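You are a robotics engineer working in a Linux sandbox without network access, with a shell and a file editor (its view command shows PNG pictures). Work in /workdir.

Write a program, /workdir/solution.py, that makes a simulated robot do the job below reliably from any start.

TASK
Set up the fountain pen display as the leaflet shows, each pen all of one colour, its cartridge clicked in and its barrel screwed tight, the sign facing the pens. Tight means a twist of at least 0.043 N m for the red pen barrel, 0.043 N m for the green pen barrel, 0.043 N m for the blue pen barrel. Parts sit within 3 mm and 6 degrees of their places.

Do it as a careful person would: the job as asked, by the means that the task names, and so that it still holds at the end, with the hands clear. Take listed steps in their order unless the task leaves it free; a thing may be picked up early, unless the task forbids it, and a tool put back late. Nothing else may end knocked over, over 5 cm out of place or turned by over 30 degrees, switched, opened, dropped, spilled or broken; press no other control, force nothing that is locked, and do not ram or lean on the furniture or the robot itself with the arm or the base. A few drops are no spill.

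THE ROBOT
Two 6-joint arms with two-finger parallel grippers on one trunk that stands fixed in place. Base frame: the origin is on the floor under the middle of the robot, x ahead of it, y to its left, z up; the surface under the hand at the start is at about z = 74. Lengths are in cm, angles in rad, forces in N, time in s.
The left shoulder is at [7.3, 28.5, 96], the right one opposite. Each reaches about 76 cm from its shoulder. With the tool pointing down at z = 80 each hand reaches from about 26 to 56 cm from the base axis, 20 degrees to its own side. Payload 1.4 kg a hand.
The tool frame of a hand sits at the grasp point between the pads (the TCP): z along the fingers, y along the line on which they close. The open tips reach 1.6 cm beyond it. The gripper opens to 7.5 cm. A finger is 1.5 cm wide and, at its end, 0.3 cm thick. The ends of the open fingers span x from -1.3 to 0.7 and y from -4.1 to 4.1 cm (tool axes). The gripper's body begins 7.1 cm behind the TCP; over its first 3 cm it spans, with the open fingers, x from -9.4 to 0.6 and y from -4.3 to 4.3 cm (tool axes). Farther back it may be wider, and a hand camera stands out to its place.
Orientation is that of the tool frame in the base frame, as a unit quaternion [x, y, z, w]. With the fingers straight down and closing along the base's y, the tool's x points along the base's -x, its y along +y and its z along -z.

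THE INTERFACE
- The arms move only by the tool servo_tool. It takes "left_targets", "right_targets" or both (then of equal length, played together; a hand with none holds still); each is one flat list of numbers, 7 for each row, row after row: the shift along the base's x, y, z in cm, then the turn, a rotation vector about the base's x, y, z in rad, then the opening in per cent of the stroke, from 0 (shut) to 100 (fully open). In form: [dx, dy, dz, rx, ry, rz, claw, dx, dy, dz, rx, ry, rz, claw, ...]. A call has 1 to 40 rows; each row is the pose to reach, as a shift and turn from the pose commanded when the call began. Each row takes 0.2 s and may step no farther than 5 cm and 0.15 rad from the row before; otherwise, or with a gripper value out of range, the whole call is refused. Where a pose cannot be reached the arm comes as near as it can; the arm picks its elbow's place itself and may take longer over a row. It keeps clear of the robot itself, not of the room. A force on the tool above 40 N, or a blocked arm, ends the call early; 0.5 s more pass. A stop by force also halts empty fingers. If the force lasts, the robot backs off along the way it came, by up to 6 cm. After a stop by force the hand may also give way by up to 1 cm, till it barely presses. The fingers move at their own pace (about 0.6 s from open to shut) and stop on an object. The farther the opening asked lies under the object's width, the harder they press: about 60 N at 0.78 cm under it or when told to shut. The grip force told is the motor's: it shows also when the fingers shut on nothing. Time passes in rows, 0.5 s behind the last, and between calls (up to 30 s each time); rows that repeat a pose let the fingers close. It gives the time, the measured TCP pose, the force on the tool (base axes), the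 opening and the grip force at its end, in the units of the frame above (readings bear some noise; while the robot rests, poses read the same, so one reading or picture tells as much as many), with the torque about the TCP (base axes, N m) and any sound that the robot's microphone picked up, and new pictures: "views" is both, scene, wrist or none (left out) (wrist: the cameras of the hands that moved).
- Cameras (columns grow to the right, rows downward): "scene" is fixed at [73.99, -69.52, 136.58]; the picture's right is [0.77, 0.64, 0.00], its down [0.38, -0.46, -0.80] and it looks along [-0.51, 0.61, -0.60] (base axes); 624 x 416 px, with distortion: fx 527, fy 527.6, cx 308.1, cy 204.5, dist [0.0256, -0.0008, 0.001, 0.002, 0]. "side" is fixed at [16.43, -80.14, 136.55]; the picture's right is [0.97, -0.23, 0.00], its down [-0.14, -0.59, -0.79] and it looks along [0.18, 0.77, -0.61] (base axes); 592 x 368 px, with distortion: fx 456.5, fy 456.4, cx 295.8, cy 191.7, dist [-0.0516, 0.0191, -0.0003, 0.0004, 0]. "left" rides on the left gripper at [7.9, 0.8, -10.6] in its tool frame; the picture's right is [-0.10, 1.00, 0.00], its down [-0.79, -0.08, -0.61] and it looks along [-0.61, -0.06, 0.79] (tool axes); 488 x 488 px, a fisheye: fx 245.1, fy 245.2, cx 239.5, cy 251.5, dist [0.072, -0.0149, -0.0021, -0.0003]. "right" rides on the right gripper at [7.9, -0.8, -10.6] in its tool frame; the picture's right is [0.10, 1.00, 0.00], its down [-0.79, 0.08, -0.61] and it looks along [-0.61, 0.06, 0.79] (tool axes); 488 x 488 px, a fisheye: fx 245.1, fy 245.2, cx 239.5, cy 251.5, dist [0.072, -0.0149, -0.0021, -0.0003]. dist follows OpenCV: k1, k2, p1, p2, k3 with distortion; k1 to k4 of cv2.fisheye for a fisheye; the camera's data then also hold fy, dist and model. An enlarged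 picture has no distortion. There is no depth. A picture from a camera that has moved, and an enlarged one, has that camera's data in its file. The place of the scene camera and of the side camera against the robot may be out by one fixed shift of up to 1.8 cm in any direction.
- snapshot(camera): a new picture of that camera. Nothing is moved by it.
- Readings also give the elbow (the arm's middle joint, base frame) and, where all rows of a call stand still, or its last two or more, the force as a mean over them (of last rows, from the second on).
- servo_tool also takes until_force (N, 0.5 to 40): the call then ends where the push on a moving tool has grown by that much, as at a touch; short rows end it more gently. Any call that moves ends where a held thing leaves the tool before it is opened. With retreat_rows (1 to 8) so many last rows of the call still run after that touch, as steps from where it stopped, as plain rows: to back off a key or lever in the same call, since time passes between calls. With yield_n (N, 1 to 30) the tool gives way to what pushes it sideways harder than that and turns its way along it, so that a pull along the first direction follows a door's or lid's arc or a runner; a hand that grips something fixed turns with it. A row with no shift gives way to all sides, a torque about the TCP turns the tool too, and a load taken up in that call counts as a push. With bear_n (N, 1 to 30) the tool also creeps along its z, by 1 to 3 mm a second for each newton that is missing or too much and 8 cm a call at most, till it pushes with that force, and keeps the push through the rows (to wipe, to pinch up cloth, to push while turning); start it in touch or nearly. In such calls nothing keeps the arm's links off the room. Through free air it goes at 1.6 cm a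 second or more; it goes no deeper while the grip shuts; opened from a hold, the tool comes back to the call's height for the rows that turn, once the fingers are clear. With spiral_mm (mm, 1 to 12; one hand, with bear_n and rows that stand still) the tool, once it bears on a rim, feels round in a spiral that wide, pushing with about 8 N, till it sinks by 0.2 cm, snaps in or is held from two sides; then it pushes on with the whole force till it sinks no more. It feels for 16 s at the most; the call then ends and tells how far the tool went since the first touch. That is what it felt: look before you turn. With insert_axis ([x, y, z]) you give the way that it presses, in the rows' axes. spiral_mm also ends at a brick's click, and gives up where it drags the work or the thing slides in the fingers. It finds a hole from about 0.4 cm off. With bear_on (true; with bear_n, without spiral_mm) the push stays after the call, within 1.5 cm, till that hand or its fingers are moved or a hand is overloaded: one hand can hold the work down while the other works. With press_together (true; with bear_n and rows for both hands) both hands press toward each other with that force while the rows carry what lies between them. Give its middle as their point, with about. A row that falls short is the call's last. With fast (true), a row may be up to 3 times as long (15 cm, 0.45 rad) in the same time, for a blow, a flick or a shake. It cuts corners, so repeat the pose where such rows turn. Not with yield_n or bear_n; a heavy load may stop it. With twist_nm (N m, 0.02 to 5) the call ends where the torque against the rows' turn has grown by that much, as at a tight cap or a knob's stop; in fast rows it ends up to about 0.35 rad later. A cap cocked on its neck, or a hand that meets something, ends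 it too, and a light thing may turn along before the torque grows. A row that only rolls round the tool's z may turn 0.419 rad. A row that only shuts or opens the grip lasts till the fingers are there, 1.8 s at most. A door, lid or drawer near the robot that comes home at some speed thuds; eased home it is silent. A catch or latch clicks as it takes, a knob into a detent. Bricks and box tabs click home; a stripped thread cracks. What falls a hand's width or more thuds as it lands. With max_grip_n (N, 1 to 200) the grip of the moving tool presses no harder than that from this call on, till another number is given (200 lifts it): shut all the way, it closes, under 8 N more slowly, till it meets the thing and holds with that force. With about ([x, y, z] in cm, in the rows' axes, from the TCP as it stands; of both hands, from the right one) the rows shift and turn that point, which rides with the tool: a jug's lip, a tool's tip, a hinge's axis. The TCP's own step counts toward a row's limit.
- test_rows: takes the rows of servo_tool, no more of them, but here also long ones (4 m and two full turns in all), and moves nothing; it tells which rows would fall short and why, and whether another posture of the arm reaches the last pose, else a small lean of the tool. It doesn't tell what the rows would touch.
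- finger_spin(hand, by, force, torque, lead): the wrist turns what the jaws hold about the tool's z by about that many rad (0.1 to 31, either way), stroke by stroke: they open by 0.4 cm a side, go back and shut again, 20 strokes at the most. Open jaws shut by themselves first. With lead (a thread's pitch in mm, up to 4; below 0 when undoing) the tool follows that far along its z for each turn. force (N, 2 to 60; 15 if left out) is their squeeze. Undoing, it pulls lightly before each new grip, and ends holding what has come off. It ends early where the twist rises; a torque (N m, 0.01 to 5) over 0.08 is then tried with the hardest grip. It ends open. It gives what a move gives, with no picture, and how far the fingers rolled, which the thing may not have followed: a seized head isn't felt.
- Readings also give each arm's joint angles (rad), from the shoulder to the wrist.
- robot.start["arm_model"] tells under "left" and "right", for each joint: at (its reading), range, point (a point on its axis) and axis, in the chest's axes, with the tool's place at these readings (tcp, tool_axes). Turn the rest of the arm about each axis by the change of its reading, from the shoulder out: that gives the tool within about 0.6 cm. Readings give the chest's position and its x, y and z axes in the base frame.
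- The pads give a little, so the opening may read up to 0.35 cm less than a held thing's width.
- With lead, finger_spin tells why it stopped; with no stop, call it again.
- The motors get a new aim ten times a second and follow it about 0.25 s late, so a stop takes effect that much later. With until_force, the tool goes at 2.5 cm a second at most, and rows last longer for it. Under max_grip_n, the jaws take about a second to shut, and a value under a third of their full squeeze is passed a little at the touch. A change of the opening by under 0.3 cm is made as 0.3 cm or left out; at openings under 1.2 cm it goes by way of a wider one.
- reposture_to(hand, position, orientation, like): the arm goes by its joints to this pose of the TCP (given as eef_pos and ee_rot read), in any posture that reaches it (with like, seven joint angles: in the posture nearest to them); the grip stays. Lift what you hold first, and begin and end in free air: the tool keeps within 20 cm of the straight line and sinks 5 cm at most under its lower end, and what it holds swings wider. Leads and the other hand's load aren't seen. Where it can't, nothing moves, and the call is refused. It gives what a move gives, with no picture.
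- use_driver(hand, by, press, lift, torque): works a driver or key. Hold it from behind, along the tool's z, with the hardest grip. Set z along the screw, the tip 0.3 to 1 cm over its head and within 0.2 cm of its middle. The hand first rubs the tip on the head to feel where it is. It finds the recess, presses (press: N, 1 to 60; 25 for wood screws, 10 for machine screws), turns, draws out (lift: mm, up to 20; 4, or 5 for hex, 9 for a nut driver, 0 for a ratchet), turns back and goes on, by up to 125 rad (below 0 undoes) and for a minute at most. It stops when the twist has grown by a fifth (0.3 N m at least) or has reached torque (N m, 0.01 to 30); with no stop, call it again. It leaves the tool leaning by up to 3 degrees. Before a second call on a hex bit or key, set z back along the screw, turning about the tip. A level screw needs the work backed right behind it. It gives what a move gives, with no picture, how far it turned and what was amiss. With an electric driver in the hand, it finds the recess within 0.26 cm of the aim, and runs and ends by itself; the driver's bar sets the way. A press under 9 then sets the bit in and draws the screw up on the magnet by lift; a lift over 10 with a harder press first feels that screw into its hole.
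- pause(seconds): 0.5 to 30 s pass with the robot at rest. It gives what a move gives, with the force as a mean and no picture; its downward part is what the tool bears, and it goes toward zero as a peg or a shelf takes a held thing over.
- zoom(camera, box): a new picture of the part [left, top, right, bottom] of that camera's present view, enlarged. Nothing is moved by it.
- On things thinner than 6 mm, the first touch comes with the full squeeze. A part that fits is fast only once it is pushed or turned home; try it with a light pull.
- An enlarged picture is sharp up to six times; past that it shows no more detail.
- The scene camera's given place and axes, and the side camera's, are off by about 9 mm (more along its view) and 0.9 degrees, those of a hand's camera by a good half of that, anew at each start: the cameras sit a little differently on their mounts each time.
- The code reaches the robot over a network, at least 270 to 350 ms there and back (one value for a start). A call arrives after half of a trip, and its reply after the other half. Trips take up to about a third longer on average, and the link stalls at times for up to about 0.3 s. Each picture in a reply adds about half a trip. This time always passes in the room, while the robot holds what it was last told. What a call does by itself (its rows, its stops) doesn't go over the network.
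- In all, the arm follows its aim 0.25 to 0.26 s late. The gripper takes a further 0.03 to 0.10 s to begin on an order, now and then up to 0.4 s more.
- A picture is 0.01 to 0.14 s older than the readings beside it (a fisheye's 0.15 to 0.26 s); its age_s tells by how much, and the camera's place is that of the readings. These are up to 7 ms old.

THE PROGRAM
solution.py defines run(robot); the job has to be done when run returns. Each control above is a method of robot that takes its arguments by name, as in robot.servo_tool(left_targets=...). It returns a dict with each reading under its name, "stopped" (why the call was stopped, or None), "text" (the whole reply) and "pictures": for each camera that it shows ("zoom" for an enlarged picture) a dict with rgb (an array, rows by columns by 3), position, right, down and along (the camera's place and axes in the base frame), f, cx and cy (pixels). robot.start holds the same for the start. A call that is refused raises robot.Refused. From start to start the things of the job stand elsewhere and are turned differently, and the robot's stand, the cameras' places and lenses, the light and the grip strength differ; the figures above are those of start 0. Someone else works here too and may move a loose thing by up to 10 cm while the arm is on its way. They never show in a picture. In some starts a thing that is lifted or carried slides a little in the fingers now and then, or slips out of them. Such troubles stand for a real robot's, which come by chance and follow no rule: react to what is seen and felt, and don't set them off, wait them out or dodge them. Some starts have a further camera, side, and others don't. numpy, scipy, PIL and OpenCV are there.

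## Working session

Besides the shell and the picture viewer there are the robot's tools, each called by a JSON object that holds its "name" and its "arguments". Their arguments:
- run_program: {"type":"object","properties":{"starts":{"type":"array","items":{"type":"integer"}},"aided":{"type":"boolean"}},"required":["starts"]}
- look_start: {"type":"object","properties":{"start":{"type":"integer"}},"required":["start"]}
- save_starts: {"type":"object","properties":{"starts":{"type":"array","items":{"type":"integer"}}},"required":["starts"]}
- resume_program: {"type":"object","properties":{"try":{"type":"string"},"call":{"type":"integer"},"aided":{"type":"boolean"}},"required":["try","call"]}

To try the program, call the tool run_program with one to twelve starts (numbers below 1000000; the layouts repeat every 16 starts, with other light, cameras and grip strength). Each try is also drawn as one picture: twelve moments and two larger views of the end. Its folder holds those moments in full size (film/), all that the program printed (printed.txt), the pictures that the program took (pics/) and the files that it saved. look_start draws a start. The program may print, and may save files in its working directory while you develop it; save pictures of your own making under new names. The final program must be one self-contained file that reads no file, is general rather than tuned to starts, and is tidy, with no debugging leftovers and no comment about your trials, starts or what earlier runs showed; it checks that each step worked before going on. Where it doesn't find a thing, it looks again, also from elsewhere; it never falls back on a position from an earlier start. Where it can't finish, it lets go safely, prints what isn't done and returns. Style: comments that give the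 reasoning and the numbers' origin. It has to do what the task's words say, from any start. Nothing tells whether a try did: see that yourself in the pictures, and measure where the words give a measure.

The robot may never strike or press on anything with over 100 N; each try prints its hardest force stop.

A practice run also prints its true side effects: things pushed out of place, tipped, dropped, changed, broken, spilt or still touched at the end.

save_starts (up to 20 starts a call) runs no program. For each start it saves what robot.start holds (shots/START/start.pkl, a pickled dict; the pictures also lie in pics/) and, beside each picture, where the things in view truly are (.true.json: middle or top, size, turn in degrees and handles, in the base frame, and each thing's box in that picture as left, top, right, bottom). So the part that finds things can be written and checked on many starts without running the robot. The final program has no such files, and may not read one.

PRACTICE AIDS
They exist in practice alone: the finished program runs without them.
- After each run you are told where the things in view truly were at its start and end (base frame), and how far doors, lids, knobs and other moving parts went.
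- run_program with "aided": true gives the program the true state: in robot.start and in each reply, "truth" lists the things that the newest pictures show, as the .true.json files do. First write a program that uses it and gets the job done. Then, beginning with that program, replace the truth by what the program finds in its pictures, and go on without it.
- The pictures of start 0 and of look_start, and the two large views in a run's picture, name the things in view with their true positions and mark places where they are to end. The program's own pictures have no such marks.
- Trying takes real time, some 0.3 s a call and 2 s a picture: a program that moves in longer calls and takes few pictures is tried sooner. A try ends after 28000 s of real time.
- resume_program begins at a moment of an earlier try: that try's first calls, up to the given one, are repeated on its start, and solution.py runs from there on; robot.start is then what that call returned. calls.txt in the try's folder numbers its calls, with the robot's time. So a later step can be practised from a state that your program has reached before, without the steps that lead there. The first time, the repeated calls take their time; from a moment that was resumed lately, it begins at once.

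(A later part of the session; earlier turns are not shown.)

```bash
cd /workdir && cat src/50_arm.py src/60_world.py
```

```text
# ----------------------------------------------------------------------------------------------
# An arm: moving it exactly in spite of soft joints, and knowing where its hand truly is.
# ----------------------------------------------------------------------------------------------


class Trouble(Exception):
    """A step did not go as planned; the job looks again and tries anew."""


class OutOfReach(Trouble):
    """Trying anew is of no use till something else has been moved."""


class Arm:
    # Measured on the joints: stiffness (N m / rad), the lag by sliding friction, and the play
    # between motor and link (rad).
    STIFFNESS = np.array([80, 80, 80, 10, 10, 10.0])
    FRICTION = np.array([4, 8, 5, 5, 6, 5]) * 1e-3
    PLAY = np.array([3, 0.5, 2.5, 2.5, 2, 0.5]) * 1e-3
    # What the readings miss beyond a fixed offset drifts with the posture, by about this much.
    DRIFT = np.array([2, 3, 3, 4, 3, 3]) * 1e-3
    # Measured with the cameras: the joints read up to 8 degrees off. The readings make up for most
    # of that as if the arm's foot stood up to 2 cm aside, but by no more than 0.13 rad in any joint.
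    ERRORS = (variances(*np.array([2, 2, 2, 3.5, 2.5, 4]) * DEG), variances(1.1, 0.7, 0.6, 0.01, 0.016, 0.012),
              0.15 ** 2 + variances(*[0.05] * 6))

    def __init__(self, robot, side, belief):
        self.robot, self.name, self.belief = robot, side, belief
        self.chain = Chain(robot.start, side)
        self.lens = View(robot.start["pictures"][side])
        self.q = (np.array(robot.start["arm_model"][side]["at"])[Chain.JOINTS] - self.chain.zero) * self.chain.sign
        self.told_mount = inv(self.chain.fk(self.q)) @ self.lens.told
        self.offset, self.foot, self.cap = (belief.add(np.zeros(6), spread) for spread in self.ERRORS)
        self.drift = belief.add(np.zeros(6), variances(*self.DRIFT))
        self.mount = belief.add(self.told_mount, variances(0.45, 0.45, 0.9, 0.007, 0.007, 0.007))
        self.aim, self.sag, self.heading, self.slack = self.q.copy(), np.zeros(6), np.zeros(6), np.zeros(6)
        self.gap = self.opening = STROKE
        self.held, self.reply = None, robot.start

    # Where it is.

    def error(self, q):
        """How far the links stand off the readings q."""
        fixed = self.offset.value
        back = self.chain.carry(q + fixed, self.foot.value - np.r_[np.zeros(5), fixed[0]])
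        excess = np.abs(back / (0.13 * np.exp(self.cap.value))).max(axis=-1, keepdims=True)
        return fixed + self.drift.value + back / np.maximum(excess, 1)

    def unsettle(self, share):
        """Doubt what has been learnt about the joints again, by a share of the first doubt."""
        for node, spread in zip((self.offset, self.foot, self.cap), self.ERRORS):
            self.belief.loosen(node, share ** 2 * spread)

    def readings(self, angles, rounds=8):
        """What the motors read when the links stand at these angles."""
        q = angles - self.offset.value
        for _ in range(rounds):
            q = angles - self.error(q)
        return q

    def angles(self):
        return self.q + self.slack + self.error(self.q)

    def pose(self):
        return self.chain.fk(self.angles())

    def camera(self):
        return self.pose() @ self.mount.value

    def nodes(self):
        return [self.offset, self.foot, self.cap, self.drift]

    def camera_nodes(self):
        return self.nodes() + [self.mount]

    def solve(self, T):
        """The links' true angles for tool poses, and the room left to their and the motors' limits."""
        angles = self.chain.ik(T)
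        return angles, np.minimum(self.chain.room(angles) + 0.03, self.chain.room(self.readings(angles, 2)))

    def balls(self, angles, gap, load=None):
        """The centres and radii of the balls that fill the hand with its load, then the limbs."""
        frames = self.chain.frames(angles)
        groups = [(frames[6], hand_balls(gap) if load is None else np.vstack([load, hand_balls(gap)]))]
        groups += [(frames[k], np.array(LIMBS[k])) for k in (3, 2, 1)]
        return (np.concatenate([apply(T, b[:, :3]) for T, b in groups], axis=-2),
                np.concatenate([b[:, 3] for _, b in groups]))

    def hulls(self):
        centres, radii = self.balls(self.angles(), self.gap)
        cube = box_corners((-0.8,) * 3, (0.8,) * 3)
        count = 5 + sum(map(len, LIMBS.values()))
        return ([apply(self.pose(), corners) for corners in hand_hulls(self.gap)],
                [c + r * cube for c, r in zip(centres[-count:], radii[-count:])])

    def read(self, reply):
        """The joint readings are noisy but the tool's place is not, so that place corrects them."""
        q = (np.array(reply[self.name + "_joint angles"])[Chain.JOINTS] - self.chain.zero) * self.chain.sign
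        place = self.chain.fk(q)[:3, 3]
        J = self.chain.jacobian(q, place)[:3]
        self.q = q + J.T @ np.linalg.solve(J @ J.T + 25 * np.eye(3), reply[self.name + "_eef_pos"] - place)
        self.gap, self.reply = reply[self.name + "_finger_gap"], reply

    def note_picture(self, view):
        self.q = self.chain.ik(view.told @ inv(self.told_mount))

    # Moving it.

    def rows(self, aims):
        start, rows, turn = self.chain.fk(self.aim), [], np.zeros(3)
        for T in self.chain.fk(aims):
            # Past half a turn the rotation vector has to go on growing, not flip over.
            short = rotvec(T[:3, :3] @ start[:3, :3].T)
            turn = short if norm(short - turn) < 3 else short - 2 * math.pi * unit(short)
            rows += [*(T[:3, 3] - start[:3, 3]), *turn, 100 * self.opening / STROKE]
        return {self.name + "_targets": [float(v) for v in rows]}

    def send(self, aims, **options):
        """Play the motors' aims, one a row. Any stop but an asked-for one on twist is a trouble."""
        for first in range(0, len(aims), 40):
            chunk, before = np.array(aims[first:first + 40]), self.q
            self.read(self.robot.servo_tool(**self.rows(chunk), **options))
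            self.aim, stopped, text = chunk[-1], self.reply["stopped"], self.reply["text"]
            self.age(np.abs(self.q - before).max())
            if isinstance(self.held, Cartridge) and re.search(r"heard:.*(snap|click)", text):
                self.held.clicked = True
            if stopped:
                self.take_stock()
                if "twist_nm" in options and "torque" in stopped:
                    return
                raise Trouble(f"the {self.name} arm did not get there: {stopped}")
            # Stretched out, the arm falls a few degrees short even of where it stands, which does no harm.
            short = re.search(r"short by ([\d.]+) cm and ([\d.]+) rad", text)
            if short and (float(short[1]) > 0.5 or float(short[2]) > 0.12):
                raise Trouble(f"the {self.name} arm has no room")

    def take_stock(self):
        """Count the rows from where the arm stands, as the robot does after a stop."""
        self.aim, self.sag = self.q, np.zeros(6)

    def age(self, moved):
        keep = math.exp(-moved / 0.8 - (0.02 if moved > 0.003 else 0.001))
        self.drift.value = self.drift.value * keep
        self.belief.loosen(self.drift, variances(*self.DRIFT) * (1 - keep ** 2), keep)
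        self.belief.loosen(self.cap, variances(*[0.03] * 6) * (1 - keep ** 2))
        if self.held is not None:
            self.belief.loosen(self.held.node, variances(0.005, 0.002, 0.005, 0.0005, 0.001, 0.0005))

    def follow(self, path, push=0.0, free=True, **options):
        """Take the links along a path of true angles, one point a row.

        Each motor is aimed ahead by its friction and play. `push` is a further aim (for each row
        or for all) that makes the hand press. Only a free move tells how the arm sags.
        """
        last, aims = self.angles(), []
        push = np.broadcast_to(push, (len(path), 6))
        for angles, extra in zip(path, push):
            step = angles - last
            self.heading = np.where(np.abs(step) > 4e-4, np.sign(step), self.heading)
            self.slack = np.where(np.abs(step) > 4e-4, -self.heading * self.PLAY, self.slack)
            aims.append(self.readings(angles - self.slack) + self.heading * self.FRICTION + self.sag + extra)
            last = angles
        travelled = np.abs(np.diff(np.vstack([self.angles(), path]), axis=0)).sum(axis=0)
        self.send(self.spaced(aims), **options)
        if free:
            self.sag += np.where(travelled > 0.012, 0.7 * np.clip(last - self.angles(), -0.025, 0.025), 0)

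    def spaced(self, aims):
        """Put in rows wherever a step would pass the servo's limit of 5 cm and 0.15 rad."""
        out = [self.aim]
        for aim in aims:
            step, last = np.abs(gap_between(self.chain.fk(out[-1]), self.chain.fk(aim))), out[-1]
            n = 1 + int(max(norm(step[:3]) / 4.2, norm(step[3:]) / 0.125))
            out += [last + (aim - last) * k / n for k in range(1, n + 1)]
        return out[1:]

    def sweep(self, a, b):
        """A path by the joints that starts and ends gently, so that the servo cuts no corner."""
        length = np.linalg.norm(np.diff(self.chain.fk(np.linspace(a, b, 8))[:, :3, 3], axis=0), axis=1).sum()
        n = 2 + int(max(length / 2.8, np.abs(b - a).max() / 0.1))
        part = np.arange(1, n + 1) / n
        return a + np.outer(0.5 * part + 0.25 * (1 - np.cos(math.pi * part)), b - a)

    def line(self, goal, start=None, step=0.6):
        """A straight path of the tool, `step` cm a row."""
        start = self.pose() if start is None else start
        way = gap_between(start, goal)
        n = 1 + int(max(norm(way[:3]), 12 * norm(way[3:])) / step)
        path, room = self.solve(np.array([nudge(start, way * k / n) for k in range(1, n + 1)]))
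        if room.min() < -0.05:
            raise Trouble(f"the {self.name} arm cannot reach along its way")
        return path

    def move(self, goal, step=0.6, free=True):
        self.follow(self.line(goal, step=step), free=free)

    def come_down(self, goal, back, free=True):
        """Arrive at a pose from `back` (a shift) before it, with every joint sliding as it stops.

        A joint that has stuck jumps by some millimetres at the hand when it breaks loose, but
        one that slides stops within half a millimetre of where it did before. So a joint that
        would hardly move on the way in is first drawn back a little.
        """
        start = shift(*back) @ goal
        path = self.line(goal, start, 0.4)
        first = self.solve(start)[0]
        way = path[-1] - first
        swerve = np.where(way < -0.003, 1, -1) * np.maximum(0.014 - np.abs(way), 0)
        fade = np.clip(1 - np.arange(1, len(path) + 1) / max(1, len(path) - 1), 0, 1)
        lead = self.line(start, step=0.9)
        lead[-1] += swerve
        self.follow(np.vstack([lead, lead[-1:], path + np.outer(fade, swerve)]), free=free)

    def bend_for(self, force, point, angles=None):
        """The further aim with which the springy joints press with a force at a point."""
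        J = self.chain.jacobian(self.angles() if angles is None else angles, point)
        return J[:3].T @ force / 100 / self.STIFFNESS

    def press(self, forces, point):
        """Stay where the hand is and push down at a point, with one force for each row."""
        self.follow(np.tile(self.angles(), (len(forces), 1)), np.outer(forces, self.bend_for(-EZ, point)), False)

    def push_along(self, poses, forces, point, **options):
        """Go through tool poses, one a row, pressing at a point with a force for each."""
        path, room = self.solve(poses)
        if room.min() < -0.05:
            raise Trouble(f"the {self.name} arm cannot reach along its way")
        forces = np.broadcast_to(forces, (len(path), 3))
        self.follow(path, [self.bend_for(force, point, angles) for force, angles in zip(forces, path)], False, **options)

    def grip(self, opening, force=200):
        self.opening = float(np.clip(opening, 0, STROKE))
        self.send([self.aim] * (2 if opening > 0 else 4), max_grip_n=force)

    def can_follow(self, path):
        """Whether the robot's own guard lets the arm along a path."""
        aims = self.readings(path[::-1][::1 + len(path) // 40][::-1]) + self.sag
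        return "fall short" not in self.robot.test_rows(**self.rows(aims))["text"]


# ----------------------------------------------------------------------------------------------
# The world as the robot believes it to be, and looking at it.
# ----------------------------------------------------------------------------------------------


def table_hull(shades):
    """Where the table is in a view from above. It is convex: outside the hull of its colour is floor."""
    green = cv2.erode((shades == SHADES.index("table")).astype(np.uint8), np.ones((5, 5)))
    _, labels, stats, _ = cv2.connectedComponentsWithStats(green)
    if len(stats) < 2:
        return green
    large = 1 + np.flatnonzero(stats[1:, 4] > 0.08 * stats[1:, 4].max())
    hull = cv2.convexHull(cv2.findNonZero(np.isin(labels, large).astype(np.uint8)))
    return cv2.fillConvexPoly(np.zeros_like(green), hull, 1)


class FixedCamera:
    def __init__(self, robot, name, belief):
        self.name, self.lens = name, View(robot.start["pictures"][name])
        self.mount = belief.add(self.lens.told, variances(1.2, 1.2, 1.7, 0.014, 0.014, 0.014))

    def camera(self):
        return self.mount.value

    def camera_nodes(self):
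        return [self.mount]


class World:
    AREA = (14, 84, -62, 62)  # the part of the table that the arms can get at: x and y, from and to

    def __init__(self, robot):
        self.robot, self.belief = robot, Belief()
        self.arms = [Arm(robot, side, self.belief) for side in ("left", "right")]
        self.fixed = [FixedCamera(robot, name, self.belief) for name in ("scene", "side")
                      if name in robot.start["pictures"]]
        self.stand, self.leaflet = Stand("stand"), Leaflet("leaflet")
        self.nib_holder, self.barrel_holder = NibHolder("nib holder"), BarrelHolder("barrel holder")
        self.sign, self.bottle = Sign("sign"), Bottle("bottle")
        self.nibs, self.cartridges, self.barrels = ({c: kind(c) for c in COLOURS} for kind in (Nib, Cartridge, Barrel))
        self.things = [self.stand, self.nib_holder, self.barrel_holder, self.leaflet, self.sign, self.bottle,
                       *self.nibs.values(), *self.cartridges.values(), *self.barrels.values()]
        for thing in self.things:
            thing.node = self.belief.add(HERE, np.eye(6))
        self.sign.base = self.bottle.base = self.stand
        for colour, nib in self.nibs.items():
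            nib.base, nib.seat = self.stand, shift(*Stand.SOCKETS[colour], -Nib.clear)
            self.cartridges[colour].base = self.barrels[colour].base = nib
        self.table_colour = {}
        for eye in self.arms + self.fixed:
            self.prepare(eye, eye.lens)
            self.table_colour[eye] = self.sample_table(eye, eye.lens)
        top = np.max([table_hull(self.from_above(eye, eye.lens, 0, 0.5)[2]) for eye in self.fixed], axis=0)
        self.edge_map = 0.5 * cv2.distanceTransform(np.pad(top[1:-1, 1:-1], 1), cv2.DIST_L2, 3)

    def inland(self, x, y):
        """How far places lie inside the table's edge."""
        rows, columns = self.edge_map.shape
        return self.edge_map[np.clip(2 * (y - self.AREA[2]), 0, rows - 1).astype(int),
                             np.clip(2 * (x - self.AREA[0]), 0, columns - 1).astype(int)]

    def other(self, arm):
        return self.arms[1 - self.arms.index(arm)]

    def blocks(self):
        return [block for block in (self.stand, self.nib_holder, self.barrel_holder) if block.known]

    def known(self, but=()):
        return [thing for thing in self.things if thing.known and thing not in but]

    def put(self, thing, parent, T, spread):
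        """Take a thing to be at T in its parent's frame, whatever was believed before."""
        thing.parent, thing.known = parent, True
        self.belief.reset(thing.node, T, spread)

    def attach(self, thing, parent):
        """From now on a thing moves with this parent (None for the table)."""
        if parent is None:
            self.belief.restate(thing.node, thing.pose, thing.nodes())
        else:
            self.belief.restate(thing.node, lambda: inv(parent.pose()) @ thing.pose(), thing.nodes() + parent.nodes())
        thing.parent = parent

    def turn_round(self, thing):
        self.belief.restate(thing.node, lambda: thing.node.value @ thing.reversed, [thing.node])

    def sample_table(self, eye, view):
        """The table's colour in a camera: the median of what is greenish where the table must be."""
        grid = np.array([(x, y, TABLE) for x in range(30, 64, 2) for y in range(-44, 45, 2)])
        uv = view.pixels(apply(inv(eye.camera()), grid))
        rgb = view.sample(uv[view.shows(uv)])
        greenish = rgb[(rgb[:, 1] > 1.12 * rgb[:, 0]) & (rgb[:, 1] > rgb[:, 2])]
        return np.median(greenish if len(greenish) > 20 else rgb, axis=0)

    def prepare(self, eye, view, holder=None):
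        """Mark what the robot hides in a picture. The hand that holds what is looked at may well
        be behind it, and is left to cover()."""
        into = inv(eye.camera())
        view.hidden[:] = 0
        for arm in self.arms:
            hand, limbs = arm.hulls()
            doubt = math.sqrt(np.trace(self.belief.predict(
                lambda: inv(eye.camera()) @ arm.pose(), eye.camera_nodes() + arm.nodes())[1][:3, :3]))
            if arm is eye or arm is not holder:
                view.hide([apply(into, corners) for corners in hand], 0.05 + min(doubt, 1.0))
            if arm is not eye:
                view.hide([apply(into, corners) for corners in limbs], min(doubt, 1.0))

    def picture(self, eye, points=None, margin=1.0):
        """A new picture, enlarged to show these points if any are given."""
        if points is None:
            view = View(self.robot.snapshot(camera=eye.name)["pictures"][eye.name])
        else:
            P, size = apply(inv(eye.camera()), points), eye.lens.size
            uv = np.clip(eye.lens.pixels(P), 0, size)
            span = np.ptp(uv, axis=0) + 2 * margin * eye.lens.f / np.linalg.norm(P, axis=1).mean()
            half = size * np.clip((span / size).max(), 1 / 6, 0.7) / 2
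            middle = np.clip((uv.min(axis=0) + uv.max(axis=0)) / 2, half, size - half)
            box = [int(v) for v in np.r_[middle - half, middle + half]]
            view = View(self.robot.zoom(camera=eye.name, box=box)["pictures"]["zoom"])
        if eye in self.arms:
            eye.note_picture(view)
        return view

    def cover(self, thing, T):
        """A test of which points of a thing at T the other things hide."""
        boxes = [(inv(T) @ B, low, high) for other in self.known([thing]) for B, low, high in other.placed_boxes()
                 if other is not thing.parent or isinstance(thing, Part)]
        if thing.known and thing.parent in self.arms:
            boxes += [(inv(thing.node.value), hull.min(axis=0), hull.max(axis=0)) for hull in hand_hulls(thing.parent.gap)]
        return lambda points, eye: Boxes(boxes).hide(points, eye, 0.04) if boxes else np.zeros(len(points), bool)

    def expect(self, eye, thing):
        """A thing's pose in a camera's frame, and its covariance."""
        T, spread = self.belief.predict(lambda: inv(eye.camera()) @ thing.pose(), eye.camera_nodes() + thing.nodes())
        return T, spread + Belief.FLOOR

    def learn(self, eye, thing, fit):
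        self.belief.update(lambda: inv(eye.camera()) @ thing.pose(), eye.camera_nodes() + thing.nodes(), fit)

    def fit(self, eye, view, thing, widen):
        """Fit a thing where it is expected; with `widen`, also nearby in case it has shifted."""
        (T, spread), cover = self.expect(eye, thing), self.cover(thing, thing.pose())
        fit = fit_outline(view, thing.outline, T, spread, hidden=cover)
        if widen and fit.seen >= 14 and fit.agree < 0.8:
            if isinstance(thing, Rod) and not isinstance(thing.parent, Thing):
                # From afar, one end of a rod looks much like the other.
                self.turn_round(thing)
                other = fit_outline(view, thing.outline, *self.expect(eye, thing), hidden=self.cover(thing, thing.pose()))
                if other.seen >= 0.6 * fit.seen and other.agree > max(fit.agree + 0.2, 0.75):
                    return other
                self.turn_round(thing)
            before = self.belief.P.copy()
            self.belief.loosen(thing.node, thing.play(0.5))
            # Near the end of its reach, an arm can as well be a centimetre from where it is taken to be.
            for arm in self.arms:
                if (thing in self.blocks()) if arm is eye else (thing.parent is arm and fit.agree < 0.5):
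                    self.belief.loosen(arm.drift, variances(*4 * arm.DRIFT))
            spread = self.expect(eye, thing)[1]
            wider = max((fit_outline(view, thing.outline, T, spread, guess, 0.35, cover)
                         for guess in likely_poses(view, thing.outline, T, spread, cover)), key=lambda f: f.score)
            if wider.seen >= 14 and wider.agree > max(fit.agree + 0.12, 0.66):
                return wider
            self.belief.P = before
        return fit

    def observe(self, eye, view, thing, least=0.6, widen=True):
        """Learn from a picture where a thing is. True if it is seen, False if it should show and
        does not, None if too little of it could show."""
        self.prepare(eye, view, thing.parent)
        fit = self.fit(eye, view, thing, widen)
        if fit.seen < 14:
            return None
        # Past the fingers that hold it by its end, a hand's own camera misjudges a nib unit's turn.
        if (isinstance(thing, Nib) and fit.agree > 0.5 and thing.parent is not self.stand
                and not (thing.parent is eye and thing.held_by_end())):
            cover = self.cover(thing, thing.pose())
            roll = thing.roll_in(view, fit.T, cover)
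            if roll is not None:
                self.belief.loosen(thing.node, variances(0, 0, 0, 0, 0, roll / 2))
                self.learn(eye, thing, Fit(fit.T, np.eye(6)[5:] / 0.02, np.array([roll / 0.02])))
                fit = fit_outline(view, thing.outline, *self.expect(eye, thing), fit.T @ spin(2, roll), hidden=cover)
        if fit.agree < least:
            return False
        self.learn(eye, thing, fit)
        return True

    def touch(self, part, height):
        """Learn that a part rests this high over its seat."""
        def read():
            return inv(part.place()) @ part.pose()
        T = read()
        self.belief.update(read, part.nodes() + part.base.nodes(),
                           Fit(T, np.eye(6)[2:3] / 0.06, np.array([(height - T[2, 3]) / 0.06])))

    def see_fingers(self, arm, view):
        """The fingers in the hand's own picture tell how its camera is mounted."""
        def read():
            return inv(arm.mount.value)
        T, spread = self.belief.predict(read, [arm.mount])
        view.hidden[:] = 0
        edges, spread = finger_edges(arm.gap), spread + Belief.FLOOR
        fit, unsure = fit_outline(view, lambda eye: edges, T, spread), np.trace(spread[:3, :3]) > 0.5
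        # At first the camera may be two centimetres out, and a fit to one finger alone must not be believed.
        if unsure and fit.agree < 0.85:
            fit = max((fit_outline(view, lambda eye: edges, T, spread, guess, 0.5)
                       for guess in likely_poses(view, lambda eye: edges, T, spread)), key=lambda f: f.score)
        if fit.agree > 0.8 and fit.seen > 60 if unsure else fit.agree > 0.6:
            self.belief.update(read, [arm.mount], fit)

    def from_above(self, eye, view, height, grain):
        """A grid over the table at some height, and the shade that the picture shows at each point."""
        x0, x1, y0, y1 = self.AREA
        x, y = np.meshgrid(np.arange(x0, x1, grain), np.arange(y0, y1, grain))
        uv = view.pixels(apply(inv(eye.camera()), np.stack([x, y, np.full(x.shape, TABLE + height)], -1)))
        return x, y, view.shades(uv, self.table_colour[eye])

    def candidates(self, eye, view, thing, count, block=None):
        """The likeliest places and turns of a thing on the table, or on a block, from its patches."""
        self.prepare(eye, view)
        view.hide([apply(inv(eye.camera()) @ T, box_corners(low, high)) for other in self.known([thing, block])
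                   for T, low, high in other.placed_boxes()], 0.1)
        x, y, shades = self.from_above(eye, view, top_of(block) - TABLE + thing.plane, thing.grain)
        self.prepare(eye, view)
        if block is None:
            unseen = cv2.dilate(table_hull(shades), np.ones((5, 5))) == 0
        else:
            unseen = Boxes(block.placed_boxes()).distance(np.stack([x, y, np.full(x.shape, top_of(block))], -1)) > 2
        unseen |= shades == SHADES.index("unseen")
        layers = {shade: np.where(unseen, 0.7 if shade == "table" else 0.2, shades == SHADES.index(shade))
                  .astype(np.float32) for shade, _, _ in thing.patches}
        size = math.ceil(1.2 * np.abs([area for _, _, area in thing.patches]).max() / thing.grain) + 3
        u, v = np.meshgrid(*[np.arange(-size, size + 1) * thing.grain] * 2)
        best, best_yaw = np.full(x.shape, -9, np.float32), np.zeros(x.shape)
        for yaw in thing.yaws:
            a, b = u * math.cos(yaw) + v * math.sin(yaw), v * math.cos(yaw) - u * math.sin(yaw)
            kernels = dict.fromkeys(layers, 0.0)
            for shade, weight, (a0, a1, b0, b1) in thing.patches:
                inside = (a >= a0) & (a <= a1) & (b >= b0) & (b <= b1)
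                kernels[shade] = kernels[shade] + weight * inside / inside.sum()
            score = sum(cv2.filter2D(layers[shade], -1, kernel.astype(np.float32)) for shade, kernel in kernels.items())
            best_yaw[score > best] = yaw
            best = np.maximum(best, score)
        found = []
        while len(found) < count and best.max() > 0.33:
            k = np.unravel_index(best.argmax(), best.shape)
            found.append((x[k], y[k], best_yaw[k], float(best[k])))
            best[np.hypot(x - x[k], y - y[k]) < 0.45 * size * thing.grain] = -9
        return found

    def marked(self, eye, view, thing, T):
        """The share of a thing's visible marks that have their shade, when it is at T in the camera's frame."""
        if not thing.marks:
            return 1.0
        shades = view.shades(view.pixels(apply(T, [point for point, _ in thing.marks])), self.table_colour[eye])
        hits = [SHADES[k] in allowed for k, (_, allowed) in zip(shades, thing.marks) if SHADES[k] != "unseen"]
        return float(np.mean(hits)) if hits else 0.0

    def search(self, eye, view, thing, least, block=None):
        """Look for a thing anywhere on the table, or on a block. Its best fit, or None."""
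        camera = self.belief.predict(eye.camera, eye.camera_nodes())[1]
        into, places, best = inv(eye.camera()), self.candidates(eye, view, thing, 3, block), Fit(HERE)

        def resting(place, turned, aside=(0, 0)):
            return shift(*aside, top_of(block) - TABLE) @ thing.resting(*place[:2], place[2] + turned)

        def better(T, reach):
            spread = thing.doubt(T, 2.0, 0.2) + carried(into @ T, camera) + Belief.FLOOR
            fit = fit_outline(view, thing.outline, into @ T, spread, None, reach, self.cover(thing, T))
            good = fit.agree > least and fit.score > best.score and self.marked(eye, view, thing, fit.T) >= 0.5
            return fit if good else best

        # The patches place a thing only roughly, so the fit starts from several sides of that,
        # and then from where the outline already lies well.
        for k in range(7):
            aside = (k > 0) * thing.reach * np.array([math.cos(2.1 * k + k // 4), math.sin(2.1 * k + k // 4)])
            for place, turned in itertools.product(places, thing.turns):
                if best.agree < 0.9 and (k == 0 or place[3] > 0.6 * places[0][3]):
                    best = better(resting(place, turned, aside), thing.reach)
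        for place, turned in itertools.product(places[:1], thing.turns):
            if best.agree < 0.85:
                T = resting(place, turned)
                for guess in likely_poses(view, thing.outline, into @ T, thing.doubt(T, thing.reach, 0.15), self.cover(thing, T)):
                    best = better(eye.camera() @ guess, 0.35)
        if best.count and math.pi in thing.turns:
            best = better(eye.camera() @ best.T @ thing.reversed, thing.reach / 2)
        return best if best.count > 20 else None

    def surprise(self, eye, thing, fit):
        return self.belief.surprise(lambda: inv(eye.camera()) @ thing.pose(), eye.camera_nodes() + thing.nodes(), fit)

    def locate(self, eye, view, thing, block=None):
        """Search for a thing and take it to be where it is found, unless that is inside another."""
        fit = self.search(eye, view, thing, thing.sure, block)
        if fit is None:
            return False
        T, (_, low, high) = shift(z=top_of(block) - TABLE) @ thing.settled(eye.camera() @ fit.T), thing.boxes[0]
        others = [box for other in self.known([thing]) if other.block() is not thing for box in other.placed_boxes()]
        if others and Boxes(others).distance(apply(T, np.add(low, high) / 2)) < np.subtract(high, low).min() / 2 - 1:
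            return False
        self.put(thing, None, T, thing.doubt(T, 10, 0.5))
        self.learn(eye, thing, fit)
        if block is not None:
            self.attach(thing, block)
        return True
```

```bash
cd /workdir && cat dev/hooks.py dev/m1.py dev/cp.py dev/ed.py; cat dev/an18.py; ls runs | tail -30
```

```text
# ======================= development hooks (not in the final program) =======================
import os, pickle, sys, time, traceback
np.set_printoptions(precision=2, suppress=True, linewidth=200)
exec(open('/workdir/dev/draw.py').read())
class DEV: calls=0; t=0.0; depth=0; n=0; job=None; f=None; view=None; items=[]; notes=[]; pics=0; robot=None
def log(*a):
    if DEV.f is None: DEV.f=open('log.txt','w'); os.makedirs('ov',exist_ok=True)
    print('%4d %4.0f'%(DEV.calls,DEV.t),' '*DEV.depth,*a,file=DEV.f,flush=True)
def nm(x):
    if hasattr(x,'name'): return x.name
    if isinstance(x,Grip):
        return 'grip(tilt %.0f w %.2f span %.2f c %.1f)'%(math.degrees(math.atan2(-x.T[2,0],-x.T[2,2])),x.width,x.span,x.cost)
    if isinstance(x,(list,tuple)): return '['+','.join(nm(y) for y in x)+']'
    if isinstance(x,float): return '%.2f'%x
    if isinstance(x,np.ndarray): return str(x) if x.size<8 else 'arr'
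    return '' if callable(x) else str(x)
class Spy:
    def __init__(s,r): s.__dict__['r']=r
    def __getattr__(s,k):
        f=getattr(s.r,k)
        if k in('start','Refused'): return f
        def call(**kw):
            DEV.calls+=1; r=f(**kw); DEV.t=r.get('time_s',DEV.t)
            if k in('zoom','snapshot'): DEV.pics+=1
            odd=[l for l in r['text'].split('\n') if any(w in l.lower() for w in('sound','click','thud','crack','short','heard','left the'))]
            if k=='test_rows' and odd: log('TEST',r['text'][:600])
            elif r.get('stopped') or odd: log('!!',k,r.get('stopped'),' / '.join(odd)[:300])
            return r
        return call
    def __reduce__(s): return (int,())
def traced(cls,*names):
    for n in names:
        def mk(f,n):
            def g(self,*a,**k):
                log('>',n,*[nm(x) for x in a]); DEV.depth+=1
                try: return f(self,*a,**k)
                finally: DEV.depth-=1
            return g
        if hasattr(cls,n): setattr(cls,n,mk(getattr(cls,n),n))
def flush_view():
    if DEV.view is not None:
        v,name=DEV.view
        cv2.imwrite('ov/%s.jpg'%name,draw(v,DEV.items,1.0,0.6,name+'\n'+'\n'.join(DEV.notes))[...,::-1])
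    DEV.view,DEV.items,DEV.notes=None,[],[]
_pic=World.picture
def picture(self,eye,*a,**k):
    flush_view(); v=_pic(self,eye,*a,**k); v.tag='%04d_%s'%(DEV.calls,eye.name); DEV.view=(v,v.tag); return v
World.picture=picture
def note(view,th,fit,col,what):
    if DEV.view and DEV.view[0] is view and fit.seen:
        DEV.items.append((th.outline,fit.T,col)); DEV.notes.append('%s %s %.2f/%d'%(what,th.name,fit.agree,fit.seen))
_fit,_learn,_search,_obs=World.fit,World.learn,World.search,World.observe
def fit(self,eye,view,th,*a,**k):
    f=_fit(self,eye,view,th,*a,**k); f.view=view; DEV.last=f; return f
def search(self,eye,view,th,least,*a):
    f=_search(self,eye,view,th,least,*a)
    if f is None: log('  search',eye.name,th.name,'none')
    else: f.view=view
    return f
def learn(self,eye,th,f):
    if len(f.rows)==1: log('  %s roll %.1f'%(eye.name,f.rest[0]*0.02/DEG)); return _learn(self,eye,th,f)
    rd,nd=lambda: inv(eye.camera())@th.pose(),eye.camera_nodes()+th.nodes()
    su=self.belief.surprise(rd,nd,f); T0=rd(); _learn(self,eye,th,f); T1=rd(); d=gap_between(T0,T1)
    view=getattr(f,'view',DEV.last.view if hasattr(DEV,'last') else None); f.view=view
    note(f.view,th,Fit(T1,agree=f.agree,seen=f.seen),(0,255,255),'')
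    log('  %s sees %s %.2f/%d su %.1f d %s r %s'%(eye.name,th.name,f.agree,f.seen,su,10*(T1-T0)[:3,3].round(2),(d[3:]/DEG).round(1)))
    with open('fits.pkl','ab') as o: pickle.dump((getattr(f.view,'tag',None),th.name,T1,f.agree,eye.camera(),th.parent and th.parent.name),o)
def observe(self,eye,view,th,*a,**k):
    r=_obs(self,eye,view,th,*a,**k)
    if r is False: note(view,th,DEV.last,(255,0,0),'NO'); log('  %s MISSES %s %.2f/%d'%(eye.name,th.name,DEV.last.agree,DEV.last.seen))
    return r
World.fit,World.learn,World.search,World.observe=fit,learn,search,observe
_cf=Arm.can_follow
def can_follow(self,path):
    r=_cf(self,path)
    if not r: log('PATH',self.chain.low,self.chain.high,*[self.readings(q)+self.sag for q in path[::4]])
    return r
Arm.can_follow=can_follow
_follow,_grip=Arm.follow,Arm.grip
def follow(self,path,*a,**k):
    _follow(self,path,*a,**k); T=self.pose()
    log('  %s %d rows at %s miss mm %s q %s'%(self.name,len(path),T[:3,3].round(1),(10*(T-self.chain.fk(path[-1]))[:3,3]).round(1),np.round(1e3*(self.angles()-path[-1])).astype(int)))
def grip(self,*a,**k):
    _grip(self,*a,**k); log('  %s grip %s -> gap %.2f force %.1f'%(self.name,a,self.gap,self.reply[self.name+'_grasp_force']))
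Arm.follow,Arm.grip=follow,grip
for cls in (Lookout,Hands,globals().get('Job')):
    if cls: traced(cls,*[n for n,f in vars(cls).items() if callable(f) and n[0]!='_' and n not in
        ('look','nearest_arms','park','travel','furnish','set_out','insist_on','spot','way','stages','parked','try_to','work','vote','seen_anyhow','check_hold','sight') and not isinstance(f,staticmethod)])
for _n in('stir','scrub'):
    def _mk(f,n):
        def g(*a): log('>',n); return f(*a)
        return staticmethod(g)
    setattr(Hands,_n,_mk(getattr(Hands,_n),_n))
def after(cls,n,f):
    g=getattr(cls,n)
    def h(self,*a,**k):
        try: r=g(self,*a,**k)
        except Exception: f(self,'exc',*a); raise
        f(self,r,*a); return r
    setattr(cls,n,h)
after(Hands,'probe',lambda s,r,arm,rod: log('height %.2f'%(rod.offset()[2]-rod.entry),rod.offset()))
after(Job,'try_to',lambda s,r,*a: r is not None and log('TROUBLE',r))
after(Arm,'take_stock',lambda s,r: log('STOCK',s.name))
_put=World.put
def put(self,th,par,T,sp):
    if sys._getframe(1).f_code.co_name=='inspect' and sp[2,2]<0.01:
        o=th.offset(); log('OFF',th.name,'aside %.2f height %.2f + %.2f lean %.1f'%(norm(o[:2]),o[2],th.base.offset()[2] if isinstance(th.base,Nib) else 0,lean_of(inv(th.place())@th.pose())/DEG))
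    _put(self,th,par,T,sp)
World.put=put
def insp(s,r,arm,th,*a):
    if isinstance(r,str):
        o=th.offset(); log('OFF BAD',th.name,'aside %.2f height %.2f + %.2f lean %.1f'%(norm(o[:2]),o[2],th.base.offset()[2] if isinstance(th.base,Nib) else 0,lean_of(inv(th.place())@th.pose())/DEG))
    if isinstance(th,Barrel) and a: log('TW %.2f'%th.turns_made)
after(Job,'inspect',insp)
def report(job):
    w=job.world
    for th in w.known():
        T=th.pose(); log('  =',th.name,apply(T,(0,0,getattr(th,'length',0)/2)).round(2),'yaw %.1f'%(yaw_of(T)/DEG if not(isinstance(th,Rod) and th.lies()) else math.atan2(-T[1,2],-T[0,2])/DEG-90),'lean %.1f'%(lean_of(T)/DEG),th.parent and th.parent.name)
    for a in w.arms: log('  =',a.name,'offsets',a.offset.value/DEG,'sd',np.sqrt(np.diag(w.belief.P)[a.offset.at])/DEG,'foot',a.foot.value*(1,1,1,1e3,1e3,1e3),'cap %.3f'%(0.13*np.exp(a.cap.value[2])),'sd %.2f'%w.belief.P[a.cap.at,a.cap.at][2,2]**.5)
def save(job,name):
    for e in job.world.arms+job.world.fixed: e.lens._blurred={}
    for a in job.world.arms: a.reply={k:v for k,v in a.reply.items() if k!='pictures'}
    pickle.dump((job,DEV.calls),open('cp_%s.pkl'%name,'wb')); log('CHECKPOINT',name,DEV.calls)
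def load(path,robot):
    job,DEV.calls=pickle.load(open(path,'rb')); job.world.robot=robot
    for a in job.world.arms: a.robot=robot
    return job
class _M: pass
_m=_M(); _m.__dict__=globals(); sys.modules['sol']=_m
for _c in list(globals().values()):
    if isinstance(_c,type) and _c.__module__==Thing.__module__ and _c is not Thing: _c.__module__='sol'
Thing.__module__='sol'
_run=run
def run(robot):
    t0=time.process_time()
    try: main(Spy(robot))
    except Exception as e:
        log(traceback.format_exc()); print('EXC',repr(e)[:200])
    flush_view()
    if DEV.job: report(DEV.job)
    print('calls',DEV.calls,'pics',DEV.pics,'t %.0f'%DEV.t,'cpu %.0f'%(time.process_time()-t0))
_init,_sur,_per=Job.__init__,Job.survey,Job.persist
def __init__(self,robot): _init(self,robot); DEV.job=self
def survey(self): _sur(self); report(self); save(self,'0')
def persist(self,part):
    if part in self.done: return
    _per(self,part); save(self,str(len(self.done)))
    if DEV.calls>LIMIT: raise Exception('too many calls')
Job.__init__,Job.survey,Job.persist=__init__,survey,persist
LIMIT=1700
def main(robot): _run(robot)
# load a checkpoint offline: exec this, then job=cp(path)
import types,sys,pickle,glob,os,time,json
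_s=types.ModuleType('sol'); sys.modules['sol']=_s; _s.__dict__['__name__']='sol'
for f in sorted(glob.glob('/workdir/src/[0-8]*.py')): exec(compile(open(f).read(),f,'exec'),_s.__dict__)
exec(open('/workdir/dev/draw.py').read(),_s.__dict__)
globals().update({k:v for k,v in _s.__dict__.items() if not k.startswith('__')})
np.set_printoptions(precision=2,suppress=True,linewidth=170)
def cp(path): return pickle.load(open(path,'rb'))[0]
def loadpic(f):
    p={k:(np.array(v) if isinstance(v,list) else v) for k,v in json.load(open(f[:-4]+'.json')).items()}
    p['rgb']=cv2.imread(f)[...,::-1].copy(); return p
def fits(run):
    out=[]
    with open(run+'/fits.pkl','rb') as f:
        while True:
            try: out.append(pickle.load(f))
            except EOFError: return out
def pics(run):
    """tag -> file, by order"""
    tags=sorted(os.path.basename(f)[:-4] for f in glob.glob(run+'/ov/*.jpg')); fs=sorted(glob.glob(run+'/pics/*.png'),key=lambda f:int(os.path.basename(f).split('_')[0]))
    return dict(zip(tags,fs[len(fs)-len(tags):]))
def sub(p,*pairs):
    import glob
    p=glob.glob('/workdir/src/%s*'%p)[0] if not p.startswith('/') else p
    s=open(p).read()
    for a,b in zip(pairs[::2],pairs[1::2]):
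        assert s.count(a)==1,(p,s.count(a),a)
        s=s.replace(a,b)
    open(p,'w').write(s)
def between(p,a,b,new):
    import glob
    p=glob.glob('/workdir/src/%s*'%p)[0] if not p.startswith('/') else p; s=open(p).read()
    assert s.count(a)==1,(p,s.count(a),a)
    i=s.index(a); j=s.index(b,i+1) if b else len(s)
    open(p,'w').write(s[:i]+new+s[j:])
import glob,re,sys
for f in sorted(glob.glob('runs/029*/log.txt')+glob.glob('runs/03*/log.txt')):
    L=open(f).read().split('\n')
    for i,l in enumerate(L):
        m=re.search(r'> pick (\w+) (\w+) nib unit grip\(tilt (\S+) w (\S+) span (\S+) c (\S+)\) (\S+)',l)
        if not m: continue
        out='ok'; miss=''; seen=0; gap=''
        for k in L[i+1:]:
            if 'sees %s nib'%m[2] in k and not gap: seen+=1
            if 'miss mm' in k and not gap: miss=re.search(r'miss mm \[(.*?)\]',k)[1].split()[2]
            if ' grip (0' in k and not gap: gap=re.search(r'gap (\S+)',k)[1]
            if 'TROUBLE' in k: out=k.split('TROUBLE')[1]; break
            if re.search('> (hand_over|set_in|lay_down)',k): out='' ; break
        if out or float(m[6])>1.0 or float(m[7])-float(m[5])<1.4 or m[4]!='1.26' or seen<2:
            print(f.split('/')[1],m[2],'tilt',m[3],'w',m[4],'span',m[5],'c',m[6],'spare %.1f'%(float(m[7])-float(m[5])),'seen',seen,'z',miss,'gap',gap,out)
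029_start35
029_start38
029_start39
029_start41
029_start44
029_start47
030_start100
030_start101
030_start102
030_start103
030_start104
030_start105
030_start106
030_start107
030_start109
030_start111
030_start96
030_start98
031_start112
031_start113
031_start114
031_start115
031_start116
031_start118
031_start119
031_start120
031_start124
031_start125
031_start126
031_start127
```

```bash
cd /workdir && ls runs/031_start114 runs/031_start114/film; grep -n "TROUBLE\|CHECKPOINT\|> pick \| = " runs/031_start114/log.txt | head -70
```

```text
runs/031_start114:
calls.txt
cp_0.pkl
cp_1.pkl
cp_2.pkl
cp_3.pkl
cp_4.pkl
cp_5.pkl
cp_6.pkl
cp_7.pkl
cp_8.pkl
film
film.png
fits.pkl
log.txt
ov
pics
printed.txt
solution.py

runs/031_start114/film:
00_0s.png
01_50s.png
02_101s.png
03_143s.png
04_231s.png
05_331s.png
06_523s.png
07_688s.png
08_850s.png
09_1000s.png
10_1241s.png
11_1408s.png
80:  43   84    = stand [58.21 10.96 78.01] yaw 96.0 lean 0.0 None
81:  43   84    = nib holder [48.45 39.64 77.8 ] yaw -84.4 lean 0.0 None
82:  43   84    = barrel holder [ 45.58 -14.65  76.  ] yaw -100.5 lean 0.0 None
83:  43   84    = leaflet [73.33 20.26 74.  ] yaw -97.9 lean 0.0 None
84:  43   84    = sign [51.94 39.98 76.8 ] yaw -84.4 lean 3.0 nib holder
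85:  43   84    = bottle [ 59.77 -16.65  74.  ] yaw -6.8 lean 0.0 None
86:  43   84    = red nib unit [39.57 36.47 74.72] yaw -74.1 lean 90.1 None
87:  43   84    = green nib unit [55.25 45.87 74.76] yaw -191.7 lean 89.4 None
88:  43   84    = blue nib unit [41.53 48.4  74.77] yaw -229.4 lean 89.2 None
89:  43   84    = red cartridge [ 41.68 -19.21  76.9 ] yaw -100.5 lean 0.0 barrel holder
90:  43   84    = green cartridge [43.58 -8.99 76.89] yaw -100.5 lean 0.0 barrel holder
91:  43   84    = blue cartridge [ 42.63 -14.1   76.9 ] yaw -100.5 lean 0.0 barrel holder
92:  43   84    = red barrel [ 48.53 -15.19  80.2 ] yaw -100.5 lean 0.0 barrel holder
93:  43   84    = green barrel [ 49.48 -10.08  80.19] yaw -100.5 lean 0.0 barrel holder
94:  43   84    = blue barrel [ 47.58 -20.31  80.2 ] yaw -100.5 lean 0.0 barrel holder
95:  43   84    = left offsets [ 0.52  0.56  0.65 -0.33 -0.06 -2.95] sd [1.91 0.61 0.73 0.73 0.25 0.27] foot [ -0.04  -0.16   0.16   1.85 -14.38   0.29] cap 0.130 sd 0.17
96:  43   84    = right offsets [ 2.54  1.58 -0.07 -1.41 -2.4  -0.94] sd [1.51 0.6  0.84 0.76 0.28 0.27] foot [ -0.84  -0.77   0.4   -0.67 -20.47  -9.27] cap 0.130 sd 0.17
97:  43   84  CHECKPOINT 0 43
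101:  43   84     > pick left red nib unit grip(tilt -65 w 1.26 span 1.26 c 0.4) 2.76
110:  47   94   TROUBLE the red nib unit is not where it was
131:  58  109     > pick left red nib unit grip(tilt -78 w 1.26 span 1.26 c 0.1) 2.76
312: 133  242  CHECKPOINT 1 133
316: 133  242     > pick left green nib unit grip(tilt 102 w 1.11 span 2.00 c 2.3) 3.50
326: 142  270   TROUBLE the left hand shut to 0.00 cm on the green nib unit
348: 154  288   TROUBLE no hand can get at the green nib unit
350: 154  288  CHECKPOINT 1 154
354: 154  288     > pick left blue nib unit grip(tilt 90 w 1.11 span 1.11 c 0.5) 2.61
382: 170  331     > pick left blue nib unit grip(tilt -90 w 1.26 span 1.26 c 0.0) 2.76
560: 246  464  CHECKPOINT 2 246
564: 246  464   TROUBLE no hand can get at the green nib unit
584: 255  486   TROUBLE no hand can get at the green nib unit
588: 258  493  CHECKPOINT 2 258
592: 258  493     > pick left sign grip(tilt 38 w 0.40 span 0.40 c 0.7) 1.90
693: 301  558  CHECKPOINT 3 301
697: 301  558   TROUBLE no hand can get at the green nib unit
716: 309  574   TROUBLE no hand can get at the green nib unit
720: 312  581  CHECKPOINT 3 312
724: 312  581     > pick left red cartridge grip(tilt 38 w 0.70 span 0.70 c 0.4) 2.20
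805: 347  634  CHECKPOINT 4 347
807: 347  634  CHECKPOINT 4 347
811: 347  634     > pick left blue cartridge grip(tilt 30 w 0.70 span 0.70 c 0.2) 2.20
900: 386  692  CHECKPOINT 5 386
902: 386  692  CHECKPOINT 5 386
906: 386  692     > pick left red barrel grip(tilt 45 w 1.55 span 1.55 c 0.7) 3.05
1116: 502  978  CHECKPOINT 6 502
1118: 502  978  CHECKPOINT 6 502
1122: 502  978     > pick left blue barrel grip(tilt 45 w 1.55 span 1.55 c 0.7) 3.05
1328: 596 1232  CHECKPOINT 7 596
1330: 596 1232  CHECKPOINT 7 596
1334: 596 1232     > pick left bottle grip(tilt 59 w 2.64 span 2.64 c 2.3) 4.14
1413: 639 1310   TROUBLE the stand is not where it was
1443: 654 1335     > pick left bottle grip(tilt 38 w 4.00 span 4.00 c 0.4) 5.50
1515: 692 1395  CHECKPOINT 8 692
1532: 700 1407    = stand [58.4  11.37 77.99] yaw 96.2 lean 0.0 None
1533: 700 1407    = nib holder [48.48 40.21 77.8 ] yaw -84.7 lean 0.0 None
1534: 700 1407    = barrel holder [ 45.87 -14.3   75.99] yaw -100.3 lean 0.1 None
1535: 700 1407    = leaflet [73.52 20.74 74.  ] yaw -97.7 lean 0.0 None
1536: 700 1407    = sign [55.22  7.6  76.79] yaw 95.8 lean 4.1 stand
1537: 700 1407    = bottle [58.66 20.3  76.81] yaw 5.7 lean 0.6 stand
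1538: 700 1407    = red nib unit [61.35  2.48 77.82] yaw 150.9 lean 0.4 stand
1539: 700 1407    = green nib unit [55.21 45.48 74.8 ] yaw -162.9 lean 89.3 None
1540: 700 1407    = blue nib unit [60.13 13.97 77.8 ] yaw 159.0 lean 0.4 stand
1541: 700 1407    = red cartridge [61.38  2.46 81.73] yaw -59.1 lean 0.5 red nib unit
1542: 700 1407    = green cartridge [43.84 -8.65 76.88] yaw -100.3 lean 0.1 barrel holder
1543: 700 1407    = blue cartridge [60.15 13.99 81.7 ] yaw -36.0 lean 0.4 blue nib unit
1544: 700 1407    = red barrel [61.41  2.5  84.02] yaw -104.1 lean 0.6 red nib unit
1545: 700 1407    = green barrel [49.74 -9.71 80.18] yaw -100.3 lean 0.1 barrel holder
1546: 700 1407    = blue barrel [60.17 14.02 83.99] yaw -66.0 lean 0.6 blue nib unit
1547: 700 1407    = left offsets [-1.    0.97  0.29  0.25 -0.21 -3.08] sd [1.73 0.18 0.14 0.12 0.07 0.07] foot [ -0.     0.04  -0.12   0.58 -21.97   3.47] cap 0.130 sd 0.37
1548: 700 1407    = right offsets [ 2.85  1.23 -0.58 -0.4  -2.4  -0.65] sd [1.34 0.29 0.2  0.16 0.11 0.15] foot [ -0.32  -0.65  -0.07  -1.72 -20.06  -2.22] cap 0.124 sd 0.19
```

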